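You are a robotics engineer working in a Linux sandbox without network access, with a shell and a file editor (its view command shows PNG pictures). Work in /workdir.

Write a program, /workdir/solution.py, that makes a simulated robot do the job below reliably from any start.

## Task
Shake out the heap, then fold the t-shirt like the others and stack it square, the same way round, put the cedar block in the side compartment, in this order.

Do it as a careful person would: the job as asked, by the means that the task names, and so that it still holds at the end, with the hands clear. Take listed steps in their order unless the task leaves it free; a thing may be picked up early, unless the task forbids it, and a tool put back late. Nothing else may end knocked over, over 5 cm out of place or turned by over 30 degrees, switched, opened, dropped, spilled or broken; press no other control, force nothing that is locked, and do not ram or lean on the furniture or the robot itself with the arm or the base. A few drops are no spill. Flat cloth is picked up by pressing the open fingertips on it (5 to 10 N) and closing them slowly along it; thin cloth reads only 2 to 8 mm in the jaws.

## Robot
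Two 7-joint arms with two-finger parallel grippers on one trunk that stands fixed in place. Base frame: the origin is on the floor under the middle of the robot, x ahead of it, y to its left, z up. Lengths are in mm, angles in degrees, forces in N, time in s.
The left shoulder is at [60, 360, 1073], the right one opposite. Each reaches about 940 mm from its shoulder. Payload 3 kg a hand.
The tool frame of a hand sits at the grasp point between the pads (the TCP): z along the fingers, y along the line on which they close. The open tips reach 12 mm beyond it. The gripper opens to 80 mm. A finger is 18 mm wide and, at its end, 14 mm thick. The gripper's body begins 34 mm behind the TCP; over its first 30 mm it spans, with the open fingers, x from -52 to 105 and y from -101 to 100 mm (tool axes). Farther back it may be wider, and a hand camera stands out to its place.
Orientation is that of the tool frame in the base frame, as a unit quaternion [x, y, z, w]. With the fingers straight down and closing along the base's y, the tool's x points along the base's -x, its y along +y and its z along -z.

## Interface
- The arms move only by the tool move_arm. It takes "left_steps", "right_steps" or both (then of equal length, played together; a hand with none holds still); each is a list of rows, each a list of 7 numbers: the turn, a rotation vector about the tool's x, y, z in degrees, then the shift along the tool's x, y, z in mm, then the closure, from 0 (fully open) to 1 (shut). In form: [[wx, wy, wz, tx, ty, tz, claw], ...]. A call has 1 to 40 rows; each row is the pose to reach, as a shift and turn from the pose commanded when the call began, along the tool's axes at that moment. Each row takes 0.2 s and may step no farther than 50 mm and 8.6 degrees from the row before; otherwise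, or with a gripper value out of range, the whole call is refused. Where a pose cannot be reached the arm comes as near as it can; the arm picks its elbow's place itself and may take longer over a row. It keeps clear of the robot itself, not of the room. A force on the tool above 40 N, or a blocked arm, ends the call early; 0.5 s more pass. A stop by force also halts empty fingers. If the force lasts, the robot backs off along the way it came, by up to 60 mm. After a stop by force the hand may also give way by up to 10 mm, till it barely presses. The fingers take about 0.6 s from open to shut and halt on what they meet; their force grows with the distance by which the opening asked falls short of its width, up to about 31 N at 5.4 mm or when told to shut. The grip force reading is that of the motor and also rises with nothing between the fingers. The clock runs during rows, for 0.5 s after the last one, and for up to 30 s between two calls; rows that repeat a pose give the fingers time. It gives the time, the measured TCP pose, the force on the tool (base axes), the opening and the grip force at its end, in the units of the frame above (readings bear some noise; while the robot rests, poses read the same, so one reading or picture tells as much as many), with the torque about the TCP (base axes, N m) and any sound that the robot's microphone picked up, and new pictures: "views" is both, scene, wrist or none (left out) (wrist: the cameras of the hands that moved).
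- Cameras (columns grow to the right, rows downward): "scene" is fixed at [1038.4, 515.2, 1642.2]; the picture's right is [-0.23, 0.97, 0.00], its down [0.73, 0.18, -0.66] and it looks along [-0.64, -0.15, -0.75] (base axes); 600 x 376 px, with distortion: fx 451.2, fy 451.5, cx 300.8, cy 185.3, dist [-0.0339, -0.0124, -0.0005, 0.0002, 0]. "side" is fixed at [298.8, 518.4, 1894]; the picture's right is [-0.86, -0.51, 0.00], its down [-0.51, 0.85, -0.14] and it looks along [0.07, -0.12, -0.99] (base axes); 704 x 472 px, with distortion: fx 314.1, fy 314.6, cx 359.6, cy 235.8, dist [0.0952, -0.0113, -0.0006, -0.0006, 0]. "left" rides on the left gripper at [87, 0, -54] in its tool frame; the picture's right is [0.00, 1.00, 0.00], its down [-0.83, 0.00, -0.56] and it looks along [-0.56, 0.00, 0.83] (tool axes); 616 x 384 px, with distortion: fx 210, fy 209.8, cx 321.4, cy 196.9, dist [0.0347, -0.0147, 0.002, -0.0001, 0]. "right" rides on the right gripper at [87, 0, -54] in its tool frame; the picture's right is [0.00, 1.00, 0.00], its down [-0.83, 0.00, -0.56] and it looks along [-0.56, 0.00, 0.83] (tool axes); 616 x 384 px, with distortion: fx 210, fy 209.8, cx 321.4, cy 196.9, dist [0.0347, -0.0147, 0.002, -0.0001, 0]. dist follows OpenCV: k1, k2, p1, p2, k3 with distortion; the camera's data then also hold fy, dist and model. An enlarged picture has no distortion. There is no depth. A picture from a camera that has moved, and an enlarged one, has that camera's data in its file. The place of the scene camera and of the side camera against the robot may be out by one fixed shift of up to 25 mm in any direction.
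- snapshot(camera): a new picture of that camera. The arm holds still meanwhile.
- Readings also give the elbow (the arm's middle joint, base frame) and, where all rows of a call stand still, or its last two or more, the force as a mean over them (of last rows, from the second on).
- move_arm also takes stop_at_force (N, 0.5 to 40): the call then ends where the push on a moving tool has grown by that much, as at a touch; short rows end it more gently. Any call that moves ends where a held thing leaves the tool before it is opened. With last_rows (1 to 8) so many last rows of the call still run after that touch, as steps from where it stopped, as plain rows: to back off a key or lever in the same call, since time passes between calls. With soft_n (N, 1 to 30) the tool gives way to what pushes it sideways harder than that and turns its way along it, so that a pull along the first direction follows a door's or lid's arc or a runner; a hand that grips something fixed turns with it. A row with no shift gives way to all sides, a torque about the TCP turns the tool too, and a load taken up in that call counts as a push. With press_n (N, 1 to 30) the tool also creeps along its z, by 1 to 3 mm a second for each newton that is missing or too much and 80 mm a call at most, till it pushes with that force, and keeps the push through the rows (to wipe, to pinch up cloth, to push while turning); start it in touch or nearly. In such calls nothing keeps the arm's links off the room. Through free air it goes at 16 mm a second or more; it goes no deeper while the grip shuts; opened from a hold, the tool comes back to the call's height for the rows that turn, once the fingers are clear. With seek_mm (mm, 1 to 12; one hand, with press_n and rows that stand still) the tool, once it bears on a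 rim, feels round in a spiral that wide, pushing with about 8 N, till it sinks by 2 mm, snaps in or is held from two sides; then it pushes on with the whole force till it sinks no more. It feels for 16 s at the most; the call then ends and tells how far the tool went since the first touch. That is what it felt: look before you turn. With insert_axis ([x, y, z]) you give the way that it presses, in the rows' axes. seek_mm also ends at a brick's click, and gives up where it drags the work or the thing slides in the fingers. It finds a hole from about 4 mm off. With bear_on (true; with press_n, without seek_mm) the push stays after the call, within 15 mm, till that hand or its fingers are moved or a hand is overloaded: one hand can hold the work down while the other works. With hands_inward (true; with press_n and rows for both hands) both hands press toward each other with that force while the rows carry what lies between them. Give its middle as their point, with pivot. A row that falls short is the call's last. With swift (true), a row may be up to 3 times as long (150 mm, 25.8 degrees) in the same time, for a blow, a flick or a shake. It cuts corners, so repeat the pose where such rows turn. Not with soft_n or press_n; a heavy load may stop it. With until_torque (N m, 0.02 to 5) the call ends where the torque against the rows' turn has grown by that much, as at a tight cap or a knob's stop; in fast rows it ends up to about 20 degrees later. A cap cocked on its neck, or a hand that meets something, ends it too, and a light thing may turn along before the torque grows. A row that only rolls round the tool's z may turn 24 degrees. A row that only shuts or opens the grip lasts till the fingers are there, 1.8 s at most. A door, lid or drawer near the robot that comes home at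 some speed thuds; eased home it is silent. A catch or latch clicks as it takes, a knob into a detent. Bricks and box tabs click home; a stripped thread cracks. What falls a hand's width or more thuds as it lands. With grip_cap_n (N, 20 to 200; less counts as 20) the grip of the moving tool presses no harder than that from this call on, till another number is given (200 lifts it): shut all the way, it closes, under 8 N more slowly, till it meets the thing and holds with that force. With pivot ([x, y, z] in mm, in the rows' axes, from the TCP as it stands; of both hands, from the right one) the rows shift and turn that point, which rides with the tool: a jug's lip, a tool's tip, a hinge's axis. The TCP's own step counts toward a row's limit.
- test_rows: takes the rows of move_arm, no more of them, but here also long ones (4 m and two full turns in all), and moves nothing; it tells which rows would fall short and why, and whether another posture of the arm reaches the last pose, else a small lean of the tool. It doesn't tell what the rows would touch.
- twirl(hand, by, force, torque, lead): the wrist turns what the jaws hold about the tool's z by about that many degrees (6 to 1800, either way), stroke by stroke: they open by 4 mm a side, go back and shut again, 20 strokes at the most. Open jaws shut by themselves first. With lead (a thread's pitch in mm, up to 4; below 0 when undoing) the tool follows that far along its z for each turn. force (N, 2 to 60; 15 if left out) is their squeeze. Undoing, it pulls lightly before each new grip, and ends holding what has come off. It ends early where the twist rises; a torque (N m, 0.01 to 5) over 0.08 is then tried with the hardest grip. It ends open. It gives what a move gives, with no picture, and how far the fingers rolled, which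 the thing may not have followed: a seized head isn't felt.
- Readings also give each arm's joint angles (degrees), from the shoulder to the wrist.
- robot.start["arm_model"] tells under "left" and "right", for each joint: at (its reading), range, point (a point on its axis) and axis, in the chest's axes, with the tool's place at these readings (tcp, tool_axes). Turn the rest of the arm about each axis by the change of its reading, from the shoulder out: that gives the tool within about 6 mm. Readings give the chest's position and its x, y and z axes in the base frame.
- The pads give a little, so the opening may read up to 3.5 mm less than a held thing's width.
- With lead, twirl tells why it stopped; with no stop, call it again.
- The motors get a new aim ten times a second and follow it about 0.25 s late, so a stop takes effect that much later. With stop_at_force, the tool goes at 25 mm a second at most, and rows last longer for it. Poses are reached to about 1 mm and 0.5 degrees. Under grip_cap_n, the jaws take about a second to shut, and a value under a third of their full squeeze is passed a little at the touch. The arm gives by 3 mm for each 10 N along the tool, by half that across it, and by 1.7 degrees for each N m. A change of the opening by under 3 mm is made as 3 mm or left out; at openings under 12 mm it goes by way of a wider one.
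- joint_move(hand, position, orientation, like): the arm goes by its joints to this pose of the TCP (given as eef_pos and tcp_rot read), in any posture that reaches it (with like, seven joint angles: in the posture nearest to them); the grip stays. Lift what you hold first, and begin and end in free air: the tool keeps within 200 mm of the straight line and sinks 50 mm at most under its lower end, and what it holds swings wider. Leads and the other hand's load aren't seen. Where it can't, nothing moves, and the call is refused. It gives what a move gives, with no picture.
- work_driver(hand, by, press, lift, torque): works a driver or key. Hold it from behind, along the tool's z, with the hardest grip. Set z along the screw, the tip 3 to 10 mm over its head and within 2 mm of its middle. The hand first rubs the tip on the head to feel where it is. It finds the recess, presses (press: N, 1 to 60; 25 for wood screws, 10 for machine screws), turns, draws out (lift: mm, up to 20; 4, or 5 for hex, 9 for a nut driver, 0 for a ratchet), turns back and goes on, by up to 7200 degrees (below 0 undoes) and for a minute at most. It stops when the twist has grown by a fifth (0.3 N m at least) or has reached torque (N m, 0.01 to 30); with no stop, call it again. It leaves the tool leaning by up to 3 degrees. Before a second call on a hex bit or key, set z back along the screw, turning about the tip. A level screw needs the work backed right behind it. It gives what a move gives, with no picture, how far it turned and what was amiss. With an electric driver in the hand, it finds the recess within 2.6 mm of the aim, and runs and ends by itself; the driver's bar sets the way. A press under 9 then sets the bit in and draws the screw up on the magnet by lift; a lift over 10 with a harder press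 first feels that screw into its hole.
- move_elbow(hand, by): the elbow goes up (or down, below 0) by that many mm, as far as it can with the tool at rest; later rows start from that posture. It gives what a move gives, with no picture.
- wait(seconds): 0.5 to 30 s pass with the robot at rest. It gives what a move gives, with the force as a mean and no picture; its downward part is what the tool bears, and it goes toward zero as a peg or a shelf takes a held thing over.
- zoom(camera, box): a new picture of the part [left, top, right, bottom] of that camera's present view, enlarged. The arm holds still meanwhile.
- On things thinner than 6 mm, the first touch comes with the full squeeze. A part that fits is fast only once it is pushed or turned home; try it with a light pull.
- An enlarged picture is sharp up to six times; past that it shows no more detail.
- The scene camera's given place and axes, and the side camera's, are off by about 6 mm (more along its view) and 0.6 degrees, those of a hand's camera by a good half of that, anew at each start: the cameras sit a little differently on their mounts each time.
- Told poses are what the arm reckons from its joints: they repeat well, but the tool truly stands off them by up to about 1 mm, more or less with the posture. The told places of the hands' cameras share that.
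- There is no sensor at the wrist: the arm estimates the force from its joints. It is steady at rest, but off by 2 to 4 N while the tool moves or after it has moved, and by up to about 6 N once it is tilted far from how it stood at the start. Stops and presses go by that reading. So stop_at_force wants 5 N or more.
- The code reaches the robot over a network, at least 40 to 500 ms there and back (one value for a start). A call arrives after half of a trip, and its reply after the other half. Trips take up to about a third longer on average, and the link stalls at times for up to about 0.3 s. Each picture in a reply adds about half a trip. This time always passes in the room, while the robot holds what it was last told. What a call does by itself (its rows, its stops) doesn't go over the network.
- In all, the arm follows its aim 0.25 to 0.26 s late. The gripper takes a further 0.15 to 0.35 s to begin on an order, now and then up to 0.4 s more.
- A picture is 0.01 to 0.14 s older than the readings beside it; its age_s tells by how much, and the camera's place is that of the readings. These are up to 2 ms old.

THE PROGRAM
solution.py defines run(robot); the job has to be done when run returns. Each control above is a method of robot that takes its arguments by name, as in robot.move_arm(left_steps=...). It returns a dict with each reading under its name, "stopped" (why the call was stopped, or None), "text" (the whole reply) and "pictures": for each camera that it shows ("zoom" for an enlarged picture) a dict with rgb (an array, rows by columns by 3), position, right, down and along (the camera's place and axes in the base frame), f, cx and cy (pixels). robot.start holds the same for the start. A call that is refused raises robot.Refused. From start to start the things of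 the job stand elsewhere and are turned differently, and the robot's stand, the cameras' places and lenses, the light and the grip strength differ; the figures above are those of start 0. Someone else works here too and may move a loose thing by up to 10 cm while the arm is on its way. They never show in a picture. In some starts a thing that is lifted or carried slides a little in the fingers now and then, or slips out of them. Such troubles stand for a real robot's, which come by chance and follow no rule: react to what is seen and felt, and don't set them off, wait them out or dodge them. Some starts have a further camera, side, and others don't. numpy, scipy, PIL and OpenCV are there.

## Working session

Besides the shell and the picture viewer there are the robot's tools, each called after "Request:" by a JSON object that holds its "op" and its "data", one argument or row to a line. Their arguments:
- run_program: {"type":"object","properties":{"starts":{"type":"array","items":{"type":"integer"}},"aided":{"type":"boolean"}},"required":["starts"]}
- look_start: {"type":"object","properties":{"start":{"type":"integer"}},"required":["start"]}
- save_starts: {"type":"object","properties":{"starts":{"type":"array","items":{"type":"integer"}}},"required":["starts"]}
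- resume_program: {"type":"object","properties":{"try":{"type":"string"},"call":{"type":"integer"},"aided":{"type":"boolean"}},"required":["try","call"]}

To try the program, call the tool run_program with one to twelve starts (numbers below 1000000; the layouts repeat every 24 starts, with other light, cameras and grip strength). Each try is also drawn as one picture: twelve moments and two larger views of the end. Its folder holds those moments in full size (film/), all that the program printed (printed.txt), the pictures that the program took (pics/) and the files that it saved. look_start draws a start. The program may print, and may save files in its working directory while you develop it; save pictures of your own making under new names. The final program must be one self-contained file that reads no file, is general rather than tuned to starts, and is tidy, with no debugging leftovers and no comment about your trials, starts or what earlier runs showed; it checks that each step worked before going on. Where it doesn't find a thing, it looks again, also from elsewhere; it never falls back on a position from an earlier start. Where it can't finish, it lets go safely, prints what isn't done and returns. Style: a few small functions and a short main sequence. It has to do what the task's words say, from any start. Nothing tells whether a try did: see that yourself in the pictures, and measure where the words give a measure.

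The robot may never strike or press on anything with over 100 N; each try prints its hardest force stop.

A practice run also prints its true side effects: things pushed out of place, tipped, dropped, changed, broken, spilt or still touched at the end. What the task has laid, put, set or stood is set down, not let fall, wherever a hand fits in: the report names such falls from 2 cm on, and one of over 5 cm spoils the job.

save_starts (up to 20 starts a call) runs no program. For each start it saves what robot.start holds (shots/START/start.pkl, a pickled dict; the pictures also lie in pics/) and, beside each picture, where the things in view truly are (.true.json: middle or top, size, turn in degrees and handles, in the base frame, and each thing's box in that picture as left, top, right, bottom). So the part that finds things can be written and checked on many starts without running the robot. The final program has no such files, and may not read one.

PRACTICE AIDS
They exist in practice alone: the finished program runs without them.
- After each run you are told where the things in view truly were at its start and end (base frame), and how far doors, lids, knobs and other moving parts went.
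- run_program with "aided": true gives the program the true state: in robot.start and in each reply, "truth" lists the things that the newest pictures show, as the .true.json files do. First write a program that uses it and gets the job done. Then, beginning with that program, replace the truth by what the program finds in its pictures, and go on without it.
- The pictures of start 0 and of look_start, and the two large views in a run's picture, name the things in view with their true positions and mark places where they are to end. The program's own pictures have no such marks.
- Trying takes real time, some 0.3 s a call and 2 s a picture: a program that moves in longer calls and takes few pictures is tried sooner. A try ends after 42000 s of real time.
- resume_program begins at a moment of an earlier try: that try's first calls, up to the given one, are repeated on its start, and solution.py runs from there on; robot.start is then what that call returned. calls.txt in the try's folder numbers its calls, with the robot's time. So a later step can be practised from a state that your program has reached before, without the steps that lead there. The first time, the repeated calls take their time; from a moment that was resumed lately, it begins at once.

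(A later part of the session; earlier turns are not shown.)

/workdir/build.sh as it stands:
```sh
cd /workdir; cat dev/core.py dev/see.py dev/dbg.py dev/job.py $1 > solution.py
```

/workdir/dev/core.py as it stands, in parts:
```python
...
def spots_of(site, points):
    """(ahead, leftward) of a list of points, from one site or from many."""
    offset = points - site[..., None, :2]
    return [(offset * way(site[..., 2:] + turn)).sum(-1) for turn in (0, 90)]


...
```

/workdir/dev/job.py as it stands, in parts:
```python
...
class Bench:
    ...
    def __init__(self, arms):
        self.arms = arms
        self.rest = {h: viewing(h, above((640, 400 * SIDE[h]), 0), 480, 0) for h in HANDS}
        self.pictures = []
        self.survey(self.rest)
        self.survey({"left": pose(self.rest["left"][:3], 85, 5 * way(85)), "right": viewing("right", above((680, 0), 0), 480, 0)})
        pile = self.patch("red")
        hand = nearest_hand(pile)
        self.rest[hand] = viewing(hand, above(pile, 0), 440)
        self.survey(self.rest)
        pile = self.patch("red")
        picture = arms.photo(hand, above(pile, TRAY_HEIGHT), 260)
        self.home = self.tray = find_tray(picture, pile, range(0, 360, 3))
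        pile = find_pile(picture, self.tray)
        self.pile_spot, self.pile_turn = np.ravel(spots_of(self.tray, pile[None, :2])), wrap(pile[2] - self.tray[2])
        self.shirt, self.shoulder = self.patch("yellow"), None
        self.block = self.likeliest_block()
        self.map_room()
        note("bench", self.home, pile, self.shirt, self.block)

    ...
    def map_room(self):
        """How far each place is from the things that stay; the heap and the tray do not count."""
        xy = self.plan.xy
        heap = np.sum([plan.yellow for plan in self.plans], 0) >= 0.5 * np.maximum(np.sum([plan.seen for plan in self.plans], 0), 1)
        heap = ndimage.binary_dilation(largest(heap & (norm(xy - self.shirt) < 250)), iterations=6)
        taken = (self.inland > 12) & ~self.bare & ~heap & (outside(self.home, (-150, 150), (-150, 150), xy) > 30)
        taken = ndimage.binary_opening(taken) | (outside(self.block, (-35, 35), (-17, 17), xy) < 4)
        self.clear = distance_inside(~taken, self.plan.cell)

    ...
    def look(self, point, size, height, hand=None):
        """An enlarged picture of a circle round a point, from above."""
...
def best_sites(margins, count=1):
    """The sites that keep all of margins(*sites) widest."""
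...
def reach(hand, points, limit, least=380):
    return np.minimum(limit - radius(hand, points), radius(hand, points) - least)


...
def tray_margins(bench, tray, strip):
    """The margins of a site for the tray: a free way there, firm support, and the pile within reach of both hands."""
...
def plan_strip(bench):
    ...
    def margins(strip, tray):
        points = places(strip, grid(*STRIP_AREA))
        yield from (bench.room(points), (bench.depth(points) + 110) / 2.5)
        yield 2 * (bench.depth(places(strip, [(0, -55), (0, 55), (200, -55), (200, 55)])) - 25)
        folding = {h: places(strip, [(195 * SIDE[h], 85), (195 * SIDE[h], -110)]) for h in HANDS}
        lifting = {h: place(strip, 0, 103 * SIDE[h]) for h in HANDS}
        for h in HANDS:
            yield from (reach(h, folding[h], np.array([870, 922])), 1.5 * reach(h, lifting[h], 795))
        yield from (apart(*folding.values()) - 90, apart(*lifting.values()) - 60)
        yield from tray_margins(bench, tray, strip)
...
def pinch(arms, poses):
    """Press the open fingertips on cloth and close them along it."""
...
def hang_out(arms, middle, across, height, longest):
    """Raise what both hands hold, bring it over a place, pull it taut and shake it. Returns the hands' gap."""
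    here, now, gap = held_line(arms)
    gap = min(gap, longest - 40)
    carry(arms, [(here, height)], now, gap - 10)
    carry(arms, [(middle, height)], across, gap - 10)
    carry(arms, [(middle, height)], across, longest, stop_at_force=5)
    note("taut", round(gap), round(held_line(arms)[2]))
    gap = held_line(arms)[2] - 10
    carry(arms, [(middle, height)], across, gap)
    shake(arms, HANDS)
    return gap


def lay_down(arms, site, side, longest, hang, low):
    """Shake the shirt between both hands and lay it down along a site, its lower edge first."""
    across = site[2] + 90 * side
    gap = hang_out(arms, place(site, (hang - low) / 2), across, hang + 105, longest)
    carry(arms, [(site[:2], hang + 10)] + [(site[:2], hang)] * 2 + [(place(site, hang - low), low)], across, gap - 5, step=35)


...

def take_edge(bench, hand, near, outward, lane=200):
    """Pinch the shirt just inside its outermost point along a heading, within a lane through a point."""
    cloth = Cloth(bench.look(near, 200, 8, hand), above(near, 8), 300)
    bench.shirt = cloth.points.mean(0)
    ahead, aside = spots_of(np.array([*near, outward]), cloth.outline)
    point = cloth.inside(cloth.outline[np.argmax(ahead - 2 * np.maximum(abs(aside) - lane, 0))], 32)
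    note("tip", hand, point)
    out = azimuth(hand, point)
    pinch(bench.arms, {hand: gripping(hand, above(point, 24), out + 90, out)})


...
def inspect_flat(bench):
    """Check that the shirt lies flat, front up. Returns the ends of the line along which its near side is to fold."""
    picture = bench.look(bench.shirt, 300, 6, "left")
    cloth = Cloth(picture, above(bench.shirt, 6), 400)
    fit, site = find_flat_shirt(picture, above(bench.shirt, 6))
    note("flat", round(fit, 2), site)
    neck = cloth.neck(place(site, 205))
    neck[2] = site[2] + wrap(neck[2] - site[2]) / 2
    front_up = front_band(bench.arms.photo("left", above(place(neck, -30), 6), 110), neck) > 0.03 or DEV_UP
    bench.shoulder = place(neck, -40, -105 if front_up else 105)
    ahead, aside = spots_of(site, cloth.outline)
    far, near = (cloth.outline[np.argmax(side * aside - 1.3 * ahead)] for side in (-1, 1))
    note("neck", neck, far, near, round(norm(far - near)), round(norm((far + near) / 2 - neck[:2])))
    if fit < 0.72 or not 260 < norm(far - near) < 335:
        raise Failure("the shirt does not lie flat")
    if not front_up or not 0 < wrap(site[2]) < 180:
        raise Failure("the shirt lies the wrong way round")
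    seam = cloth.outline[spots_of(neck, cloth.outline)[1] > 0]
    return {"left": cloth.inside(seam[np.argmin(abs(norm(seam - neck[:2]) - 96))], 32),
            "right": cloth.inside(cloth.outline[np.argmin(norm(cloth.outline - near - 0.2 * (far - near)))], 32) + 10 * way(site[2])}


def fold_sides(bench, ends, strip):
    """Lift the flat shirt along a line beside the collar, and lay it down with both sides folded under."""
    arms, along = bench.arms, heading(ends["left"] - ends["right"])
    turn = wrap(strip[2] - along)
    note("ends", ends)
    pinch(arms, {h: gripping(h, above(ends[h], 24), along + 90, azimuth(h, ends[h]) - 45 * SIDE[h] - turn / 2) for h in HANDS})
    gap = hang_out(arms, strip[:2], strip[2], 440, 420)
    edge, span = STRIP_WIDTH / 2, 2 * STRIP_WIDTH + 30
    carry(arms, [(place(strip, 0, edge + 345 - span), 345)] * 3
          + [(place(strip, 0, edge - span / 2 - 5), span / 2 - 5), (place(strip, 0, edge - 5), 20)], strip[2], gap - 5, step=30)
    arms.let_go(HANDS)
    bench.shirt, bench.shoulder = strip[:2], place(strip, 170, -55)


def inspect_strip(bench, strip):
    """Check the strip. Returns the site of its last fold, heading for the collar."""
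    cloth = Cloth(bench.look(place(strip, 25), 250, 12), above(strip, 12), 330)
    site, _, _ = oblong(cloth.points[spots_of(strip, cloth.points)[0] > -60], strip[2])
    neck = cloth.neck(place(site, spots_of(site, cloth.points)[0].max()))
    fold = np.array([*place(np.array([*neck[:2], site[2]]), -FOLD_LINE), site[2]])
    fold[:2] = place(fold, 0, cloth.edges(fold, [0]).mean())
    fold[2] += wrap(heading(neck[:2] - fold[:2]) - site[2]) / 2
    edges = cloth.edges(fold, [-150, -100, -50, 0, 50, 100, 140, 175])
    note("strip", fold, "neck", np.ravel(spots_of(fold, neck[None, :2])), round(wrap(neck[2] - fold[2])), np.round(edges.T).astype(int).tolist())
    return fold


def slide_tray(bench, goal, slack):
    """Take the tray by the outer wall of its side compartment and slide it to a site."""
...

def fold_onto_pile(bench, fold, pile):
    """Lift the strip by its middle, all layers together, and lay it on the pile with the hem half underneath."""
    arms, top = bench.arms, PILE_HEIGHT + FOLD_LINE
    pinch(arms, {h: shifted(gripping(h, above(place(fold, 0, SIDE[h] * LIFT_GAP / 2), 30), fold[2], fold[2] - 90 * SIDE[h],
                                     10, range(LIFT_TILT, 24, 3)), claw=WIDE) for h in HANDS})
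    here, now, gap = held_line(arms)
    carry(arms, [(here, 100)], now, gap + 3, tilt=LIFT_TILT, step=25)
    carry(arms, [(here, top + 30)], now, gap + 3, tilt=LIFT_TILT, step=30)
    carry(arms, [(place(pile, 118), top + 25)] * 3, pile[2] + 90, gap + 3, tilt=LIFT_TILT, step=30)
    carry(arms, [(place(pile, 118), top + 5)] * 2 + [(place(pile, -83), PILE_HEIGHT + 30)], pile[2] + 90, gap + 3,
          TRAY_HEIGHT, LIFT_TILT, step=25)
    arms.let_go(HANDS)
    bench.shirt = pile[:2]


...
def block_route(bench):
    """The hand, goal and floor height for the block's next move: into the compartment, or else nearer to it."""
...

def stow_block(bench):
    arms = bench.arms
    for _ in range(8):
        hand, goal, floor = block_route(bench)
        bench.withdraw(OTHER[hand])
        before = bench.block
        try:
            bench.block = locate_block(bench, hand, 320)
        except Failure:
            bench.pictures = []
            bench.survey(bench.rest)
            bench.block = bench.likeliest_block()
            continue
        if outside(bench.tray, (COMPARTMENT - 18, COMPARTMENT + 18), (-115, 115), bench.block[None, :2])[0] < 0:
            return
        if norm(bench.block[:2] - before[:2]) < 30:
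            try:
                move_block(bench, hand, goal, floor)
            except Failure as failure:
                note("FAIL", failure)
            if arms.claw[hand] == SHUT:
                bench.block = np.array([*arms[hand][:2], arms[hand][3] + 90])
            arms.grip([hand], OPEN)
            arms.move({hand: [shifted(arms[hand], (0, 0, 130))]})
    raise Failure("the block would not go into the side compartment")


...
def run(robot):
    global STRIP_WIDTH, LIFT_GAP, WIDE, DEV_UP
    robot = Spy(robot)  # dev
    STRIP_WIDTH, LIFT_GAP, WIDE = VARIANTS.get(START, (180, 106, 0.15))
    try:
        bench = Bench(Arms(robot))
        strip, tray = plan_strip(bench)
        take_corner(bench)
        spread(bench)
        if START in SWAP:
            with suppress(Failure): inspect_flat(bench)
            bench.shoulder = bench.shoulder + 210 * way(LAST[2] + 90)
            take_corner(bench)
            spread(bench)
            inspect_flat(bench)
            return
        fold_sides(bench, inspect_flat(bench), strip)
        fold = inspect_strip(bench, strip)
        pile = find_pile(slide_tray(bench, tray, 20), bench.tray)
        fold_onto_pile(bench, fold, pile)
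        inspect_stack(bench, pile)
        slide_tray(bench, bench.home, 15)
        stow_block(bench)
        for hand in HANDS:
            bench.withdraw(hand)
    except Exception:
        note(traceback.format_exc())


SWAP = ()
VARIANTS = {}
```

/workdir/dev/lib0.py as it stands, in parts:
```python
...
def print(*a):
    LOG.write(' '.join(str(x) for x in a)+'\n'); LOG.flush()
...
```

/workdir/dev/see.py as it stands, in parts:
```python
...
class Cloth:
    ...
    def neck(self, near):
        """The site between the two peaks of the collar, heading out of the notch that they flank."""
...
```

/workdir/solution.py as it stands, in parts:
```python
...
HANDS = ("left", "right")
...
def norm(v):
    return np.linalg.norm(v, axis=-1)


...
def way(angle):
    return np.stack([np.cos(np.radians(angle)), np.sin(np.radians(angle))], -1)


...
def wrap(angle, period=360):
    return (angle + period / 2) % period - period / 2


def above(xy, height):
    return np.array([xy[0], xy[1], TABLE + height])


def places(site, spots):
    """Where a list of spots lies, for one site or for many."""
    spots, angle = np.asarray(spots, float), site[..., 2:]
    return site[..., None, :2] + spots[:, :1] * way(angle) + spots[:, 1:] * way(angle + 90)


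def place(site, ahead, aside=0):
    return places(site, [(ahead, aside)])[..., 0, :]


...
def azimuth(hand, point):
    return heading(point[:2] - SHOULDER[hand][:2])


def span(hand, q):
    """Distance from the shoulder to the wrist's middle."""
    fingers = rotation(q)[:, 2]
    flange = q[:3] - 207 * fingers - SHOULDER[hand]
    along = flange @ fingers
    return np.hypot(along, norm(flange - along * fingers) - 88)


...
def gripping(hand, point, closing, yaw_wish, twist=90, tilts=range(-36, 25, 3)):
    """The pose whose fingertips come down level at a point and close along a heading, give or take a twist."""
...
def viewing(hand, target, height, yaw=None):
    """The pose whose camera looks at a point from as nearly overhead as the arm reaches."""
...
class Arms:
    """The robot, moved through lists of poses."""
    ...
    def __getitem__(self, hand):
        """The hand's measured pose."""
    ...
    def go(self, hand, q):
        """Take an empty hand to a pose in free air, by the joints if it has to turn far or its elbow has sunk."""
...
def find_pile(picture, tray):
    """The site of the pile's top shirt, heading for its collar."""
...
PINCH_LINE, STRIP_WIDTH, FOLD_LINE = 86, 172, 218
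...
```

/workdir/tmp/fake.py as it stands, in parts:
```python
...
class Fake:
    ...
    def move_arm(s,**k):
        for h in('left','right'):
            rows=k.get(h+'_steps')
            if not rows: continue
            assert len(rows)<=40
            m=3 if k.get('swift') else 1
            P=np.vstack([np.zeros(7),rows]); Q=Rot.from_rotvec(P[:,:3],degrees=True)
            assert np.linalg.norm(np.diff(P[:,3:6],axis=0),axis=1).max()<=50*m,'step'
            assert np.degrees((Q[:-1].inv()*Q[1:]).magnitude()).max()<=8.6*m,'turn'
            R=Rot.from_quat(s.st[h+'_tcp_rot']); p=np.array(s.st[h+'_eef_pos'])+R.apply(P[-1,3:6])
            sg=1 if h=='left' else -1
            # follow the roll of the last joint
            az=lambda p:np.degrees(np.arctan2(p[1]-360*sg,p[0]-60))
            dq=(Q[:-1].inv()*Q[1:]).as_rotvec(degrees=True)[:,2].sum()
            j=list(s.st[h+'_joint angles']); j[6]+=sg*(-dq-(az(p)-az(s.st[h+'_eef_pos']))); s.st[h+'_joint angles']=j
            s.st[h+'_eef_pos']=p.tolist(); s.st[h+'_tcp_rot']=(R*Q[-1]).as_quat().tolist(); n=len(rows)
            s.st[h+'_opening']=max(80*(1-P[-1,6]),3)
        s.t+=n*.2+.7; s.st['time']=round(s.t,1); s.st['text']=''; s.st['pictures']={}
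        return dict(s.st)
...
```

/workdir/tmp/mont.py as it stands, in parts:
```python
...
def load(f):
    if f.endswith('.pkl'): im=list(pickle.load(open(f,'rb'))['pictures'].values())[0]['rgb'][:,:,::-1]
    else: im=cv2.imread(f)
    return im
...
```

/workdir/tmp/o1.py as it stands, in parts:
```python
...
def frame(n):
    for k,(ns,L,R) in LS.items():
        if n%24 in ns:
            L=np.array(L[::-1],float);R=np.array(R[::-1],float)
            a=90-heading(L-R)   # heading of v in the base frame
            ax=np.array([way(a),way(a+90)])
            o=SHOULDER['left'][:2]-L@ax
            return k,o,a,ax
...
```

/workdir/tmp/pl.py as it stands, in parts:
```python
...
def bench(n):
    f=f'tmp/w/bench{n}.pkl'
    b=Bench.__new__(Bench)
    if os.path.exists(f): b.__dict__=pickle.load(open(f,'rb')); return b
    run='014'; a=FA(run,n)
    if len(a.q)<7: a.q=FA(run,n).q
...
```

View /workdir/tmp/a.png

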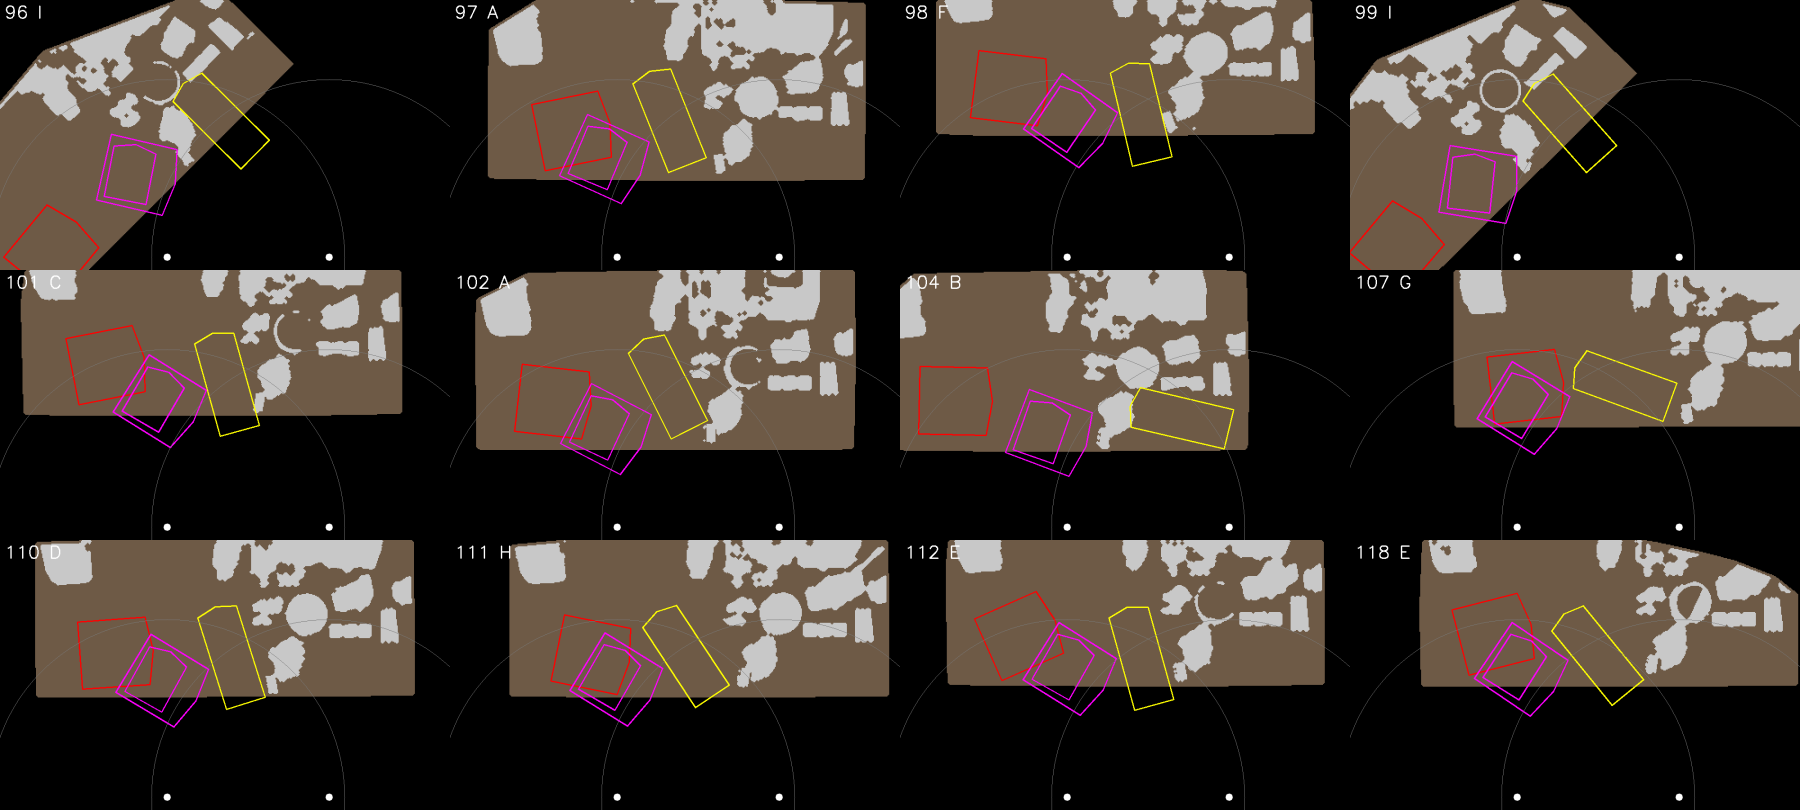

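```bash
cd /workdir && python3 - <<'E'
s=open('dev/job.py').read()
s=s.replace("reach(h, folding[h], np.array([870, 922]))","reach(h, folding[h], np.array([870, 922]), 330)")
s=s.replace('''    edge, span = STRIP_WIDTH / 2, 2 * STRIP_WIDTH + 30
    carry(arms, [(place(strip, 0, edge + 345 - span), 345)] * 3
          + [(place(strip, 0, edge - span / 2 - 5), span / 2 - 5), (place(strip, 0, edge - 5), 20)], strip[2], gap - 5, step=30)''','''    stops = [(315 - 1.5 * STRIP_WIDTH, 345)] * 3 + [(-20 - STRIP_WIDTH / 2, STRIP_WIDTH + 10), (STRIP_WIDTH / 2 - 5, 20)]
    carry(arms, [(place(strip, 0, aside), height) for aside, height in stops], strip[2], gap - 5, step=30)''')
s=s.replace('''    neck[2] = site[2] + wrap(neck[2] - site[2]) / 2
''','''    neck[2] = site[2] + wrap(neck[2] - site[2]) / 2
    bench.last = neck  # dev
''')
s=s.replace("bench.shoulder + 210 * way(LAST[2] + 90)","place(bench.last, -40, 105)")
s=s.replace("        pile = find_pile(slide_tray(bench, tray, 20), bench.tray)","""        tray = best_sites(lambda tray: tray_margins(bench, tray, fold))[0]
        pile = find_pile(slide_tray(bench, tray, 15), bench.tray)""")
s=s.replace("SWAP = ()\nVARIANTS = {}","SWAP = (134,)\nVARIANTS = {126: (180, 120, .3), 139: (186, 100, .15), 125: (174, 106, .15), 130: (186, 120, .15), 135: (174, 100, .3)}")
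open('dev/job.py','w').write(s)
E
sh build.sh; cat > tmp/fk2.py <<'E'
import sys,os; sys.path[:0]=['/workdir','/workdir/tmp']
os.chdir('/workdir/tmp/w')
from fake import *
import glob,traceback,time
import solution as S
from solution import *
from o1 import frame
def pic(n,k): return list(pickle.load(open(sorted(glob.glob(f'/workdir/runs/014_start{n}/{k:03d}_*.pkl'))[0],'rb'))['pictures'].values())[0]
class F(Fake):
    def __init__(s,n):
        st=pickle.load(open(f'/workdir/shots/{n%24}/start.pkl','rb')); Fake.__init__(s,st,None); s.q=[pic(n,k) for k in(1,2,4,5,7,8,10,11,12)]; s.worst=[0,999,0,0]; s.big=False; s.arms=None
    def nxt(s): return s.q.pop(0) if len(s.q)>1 else s.q[0]
    def snapshot(s,camera): return dict(pictures={camera:s.nxt()})
    def zoom(s,camera,box): return dict(pictures={'zoom':s.nxt()})
    def move_arm(s,**k):
        r=Fake.move_arm(s,**k); r['stopped']=None
        if s.big:
            for h in HANDS:
                if s.st[h+'_opening']<5: s.st[h+'_opening']=r[h+'_opening']=70
        if len(s.q)==1:
          A=s.arms; old=A.reply; A.reply=r
          s.worst=[max(s.worst[0],*[span(h,A[h]) for h in HANDS]),min(s.worst[1],norm(A['left'][:3]-A['right'][:3])),min(s.worst[2],*[r[h+'_joint angles'][6] for h in HANDS]),max(s.worst[3],*[r[h+'_joint angles'][6] for h in HANDS])]; A.reply=old
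          if V: print('   ',*[np.int32(A2) for A2 in (Arms.__getitem__(type('x',(),dict(reply=r,claw=A.claw)),h) for h in HANDS)])
        return r
V=os.environ.get('V')
out=[]
real={k:getattr(S,k) for k in('find_tray','find_pile','carry','Cloth','lay_down','take_edge','fold_sides','fold_onto_pile','stow_block','Arms','Spy','Bench')}
def shape(site,poly):
    c=real['Cloth'].__new__(real['Cloth']); P=places(site,poly); o=P.min(0)-10
    m=cv2.fillPoly(np.zeros((600,600),np.uint8),[np.int32((P-o)/1.5)],1)
    e=cv2.findContours(m,cv2.RETR_EXTERNAL,cv2.CHAIN_APPROX_NONE)[0][0][:,0]
    c.points=np.argwhere(m)[:,::-1]*1.5+o; c.outline=e*1.5+o; return c
sym=lambda p:p+[(a,-b) for a,b in p[::-1]]
FLAT=sym([(190,0),(210,52),(160,220),(70,220),(50,150),(-205,150)]); STRIP=sym([(195,0),(215,52),(200,90),(-200,90)]); PACK=sym([(90,0),(112,52),(100,92),(-112,92)])
for n in map(int,sys.argv[1:]):
    out.clear(); t0=time.time(); st={}
    for k,v in real.items(): setattr(S,k,v)
    k,o,a,ax=frame(n); R=F(n)
    def note(*x):
        if x[0]=='site':
            s=x[1].reshape(-1,3); out.append('  '+' '.join(str(np.int32([*((q[:2]-o)@ax.T)[::-1],wrap(q[2]-a)])) for q in s)+f' {x[2].min()} {x[2].clip(-99,99)}')
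        elif x[0] not in('blocks','tray','tip','taut'): out.append(' '.join(str(y) for y in x))
    S.note=note; S.Spy=lambda r:r
    def arms_(r): R.arms=real['Arms'](r); return R.arms
    S.Arms=arms_
    def bench_(arms):
        b=st['b']=real['Bench'](arms); S.find_tray=lambda p,near,ang: near; S.find_pile=lambda p,t: b.pile(t); return b
    S.Bench=bench_
    def take_edge(bench,hand,near,outward,lane=200):
        bench.look(near,200,8,hand); p=near+way(outward)*25; o_=azimuth(hand,p); pinch(bench.arms,{hand:gripping(hand,above(p,24),o_+90,o_)})
    S.take_edge=take_edge
    def carry(arms,stops,across,gap,*a,**k):
        if 'stop_at_force' in k: gap={510:475,430:385}.get(gap,gap-35)
        real['carry'](arms,stops,across,gap,*a,**k)
    S.carry=carry
    def lay(arms,site,side,*a):
        real['lay_down'](arms,site,side,*a)
        if side<0: st['shape']=(np.array([*place(site,195),site[2]-90]),FLAT)
    S.lay_down=lay
    def fs(b,ends,strip): real['fold_sides'](b,ends,strip); st['shape']=(strip,STRIP)
    def fp(b,fold,pile):
        real['fold_onto_pile'](b,fold,pile); st['shape']=(pile,PACK)
    def sb(b): R.big=True; out.append(f'route {block_route(b)}'); real['stow_block'](b)
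    S.fold_sides=fs; S.fold_onto_pile=fp; S.stow_block=sb
    S.find_flat_shirt=lambda p,near:(.8,st['shape'][0]); S.front_band=lambda *a:.05
    S.Cloth=lambda p,c,s: shape(*st['shape']) if 'shape' in st else shape(np.array([*st['b'].shirt,0]),sym([(105,105),(-105,105)]))
    S.locate_block=lambda b,h,H,yaw=None:(b.arms.go(h,viewing(h,above(b.block,22),H,yaw)),b.block)[1]
    try: S.run(R)
    except Exception: out.append(traceback.format_exc()[-700:])
    print(n,k,'sim',round(R.t),'cpu',round(time.time()-t0),'worst',np.int32(R.worst)); print('\n'.join(out))
E
python3 tmp/fk2.py 97 101 104 96 2>&1 | tail -90
```

```text
97 A sim 195 cpu 16 worst [ 704  104 -150   67]
bench [622.8 564.1 281.5] [609.1 591.4 373.1] [ 552.6 -376.9] [477.5 -96.   10. ]
  [128 256  23] [ 419   94 -114] 36 [37 59 99 64 99 99 68 67 99 52 99 99 99 57 79 78 61 40 36 42]
  [-326  142  -97] 65 [99 99 96 65 78 71 99]
  [304 132 -74] 61 [84 99 99 61 85 99 85 99]
  [230 126 -39] 109 [99 99 99 99 99 99 99]
  [ 36 396 152] 20 [74 99 99 20 54 99 99 99 32]
flat 0.8 [624.6 128.3  62. ]
neck [722.7 313.1  61.8] [ 660.4 -124.1] [394.9  16.9] 301 415
ends {'left': array([630.8, 333.8]), 'right': array([458.5,   9.2])}
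strip [651.8 125.7  23.4] neck [220.    0.1] 0 [[-89, -89, -89, -89, -89, -89, -89, -89], [89, 89, 89, 89, 89, 89, 89, 89]]
  [ 417   93 -115] 37 [51 99 99 99 55 76 75 58 40 37 41]
stack [-113.  112.  -94.   92.] 226 187 0 fill 0.96 [[-92, -92, -92, -92, -92], [90, 90, 90, 90, 89]]
collar [112.2  -0.7] 0.24773521275227495
route ('left', array([587.2, 438.4, 371.5]), 5)
101 C sim 200 cpu 18 worst [ 713  104 -153   62]
bench [781.2 635.2 281. ] [766.3 661.3 372.9] [ 700.7 -380.6] [614.  -50.5 170. ]
  [ 45 136  16] [ 345   72 -122] -12 [  2   7  99  20  99  99  74  22  99   2  99  99  99  21   8  57  99  99 -12  43]
  [-320  146  -96] 62 [99 99 99 62 75 68 99]
  [235  80 -52] 35 [39 41 99 35 35 99 99 99]
  [161  69 -13] 84 [88 99 99 85 99 99 84]
  [118 363 172] 20 [34 21 99 33 43 99 71 99 20]
flat 0.8 [720.8 196.1  82. ]
neck [750.1 403.2  81.9] [840.1 -28.8] [543.1  13.2] 300 415
ends {'left': array([656.2, 390.5]), 'right': array([606.4,  27.4])}
strip [680.9  93.3  16.1] neck [220.    0.2] 0 [[-89, -89, -89, -89, -89, -89, -89, -89], [89, 89, 89, 89, 89, 89, 89, 89]]
  [ 344   70 -122] -10 [  1  99  99  99  16   3  57  99  99 -10  43]
stack [-113.  112.  -94.   91.] 225 185 0 fill 0.96 [[-92, -92, -92, -92, -92], [90, 89, 89, 89, 90]]
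collar [112.4  -0.9] -0.03106871417315915
route ('left', array([744.4, 509.9, 371. ]), 5)
104 B sim 204 cpu 20 worst [ 705  104 -144   89]
bench [622.2 867.8 269. ] [612.5 898.5 360. ] [ 553.  -136.3] [460. 191. 170.]
  [-463  124   71] [ 134   83 -113] -11 [  0  33  99  99  99  -5  99  99 -11  19  99  99  99  99  71  99  50  35  26  39]
  [-318  137  -94] 60 [99 73 99 60 81 82 99]
  [-321  134  -94] 63 [99 68 99 63 84 99 99 99]
  [200 113 -28] 77 [99 99 99 77 99 99 99]
  [102 379 164] 25 [99 33 99 25 53 99 99 30 31]
flat 0.8 [592.  455.1  74.3]
neck [648.3 656.4  74.2] [680.6 216.2] [391.1 297.2] 301 415
ends {'left': array([553.6, 656.4]), 'right': array([455.9, 303.1])}
strip [ 522.1 -168.7   71.9] neck [220.    0.1] 0 [[-89, -89, -89, -89, -89, -89, -89, -89], [89, 89, 89, 89, 89, 89, 89, 89]]
  [ 141   79 -112] 24 [26 99 99 99 99 57 99 48 31 24 39]
stack [-113.  112.  -94.   92.] 225 186 0 fill 0.96 [[-92, -92, -92, -92, -92], [89, 89, 90, 90, 90]]
collar [111.5  -1. ] 0.024922863564569298
route ('left', array([560.2, 752.8, 359. ]), 5)
96 I sim 208 cpu 20 worst [ 705  104 -140   96]
bench [ 82.2 875.3 320.5] [ 54.5 887.6 412.4] [780.9 123.6] [509. 282.  40.]
  [-316   43   -4] [ 107  184 -152] -20 [  3 -20  46  85  99  99  15  99  99   2  99  99  99  99  99  -4  14  -4 -13  39]
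  [-527   20   68] -4 [53 99 -3 10 -4 99 99]
  [-316  118 -113] 57 [60 71 99 73 57 78 99 99]
  [237 228 -60] 61 [99 66 79 68 99 61 99]
  [-43 353 119] -8 [99 21 35  4 26 99 99 -5 -8]
flat 0.8 [459.1 562.3  79.9]
neck [496.  768.2  80. ] [570.3 333.2] [274.8 385.7] 300 415
ends {'left': array([402.3, 759.4]), 'right': array([337.4, 398.1])}
strip [656.6 110.2  45.3] neck [220.   -0.1] 0 [[-88, -89, -89, -89, -88, -89, -89, -89], [90, 90, 89, 89, 90, 90, 89, 89]]
  [ 108  184 -153] -13 [  3  99  99  99  99  99  -5  12  -4 -13  38]
stack [-114.  112.  -94.   91.] 225 185 0 fill 0.96 [[-92, -92, -92, -92, -92], [89, 89, 89, 89, 90]]
collar [111.1  -0.5] 0.5482059342052708
route ('left', array([133.5, 755.3, 410.5]), 5)
```

```bash
cd /workdir && python3 - <<'E'
s=open('dev/job.py').read()
s=s.replace('''    neck = cloth.neck(place(site, spots_of(site, cloth.points)[0].max()))
''','''    neck = np.array([*place(site, spots_of(site, cloth.points)[0].max()), site[2]])
    try:  # dev
        neck = cloth.neck(neck[:2])
    except Failure:
        note("NO NECK")
''')
open('dev/job.py','w').write(s)
E
sh build.sh; python3 tmp/fk2.py 97 | tail -4
```

```text
  [ 417   93 -115] 37 [51 99 99 99 55 76 75 58 40 37 41]
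stack [-113.  112.  -94.   92.] 226 187 0 fill 0.96 [[-92, -92, -92, -92, -92], [90, 90, 90, 90, 89]]
collar [112.2  -0.7] 0.24773521275227495
route ('left', array([587.2, 438.4, 371.5]), 5)
```

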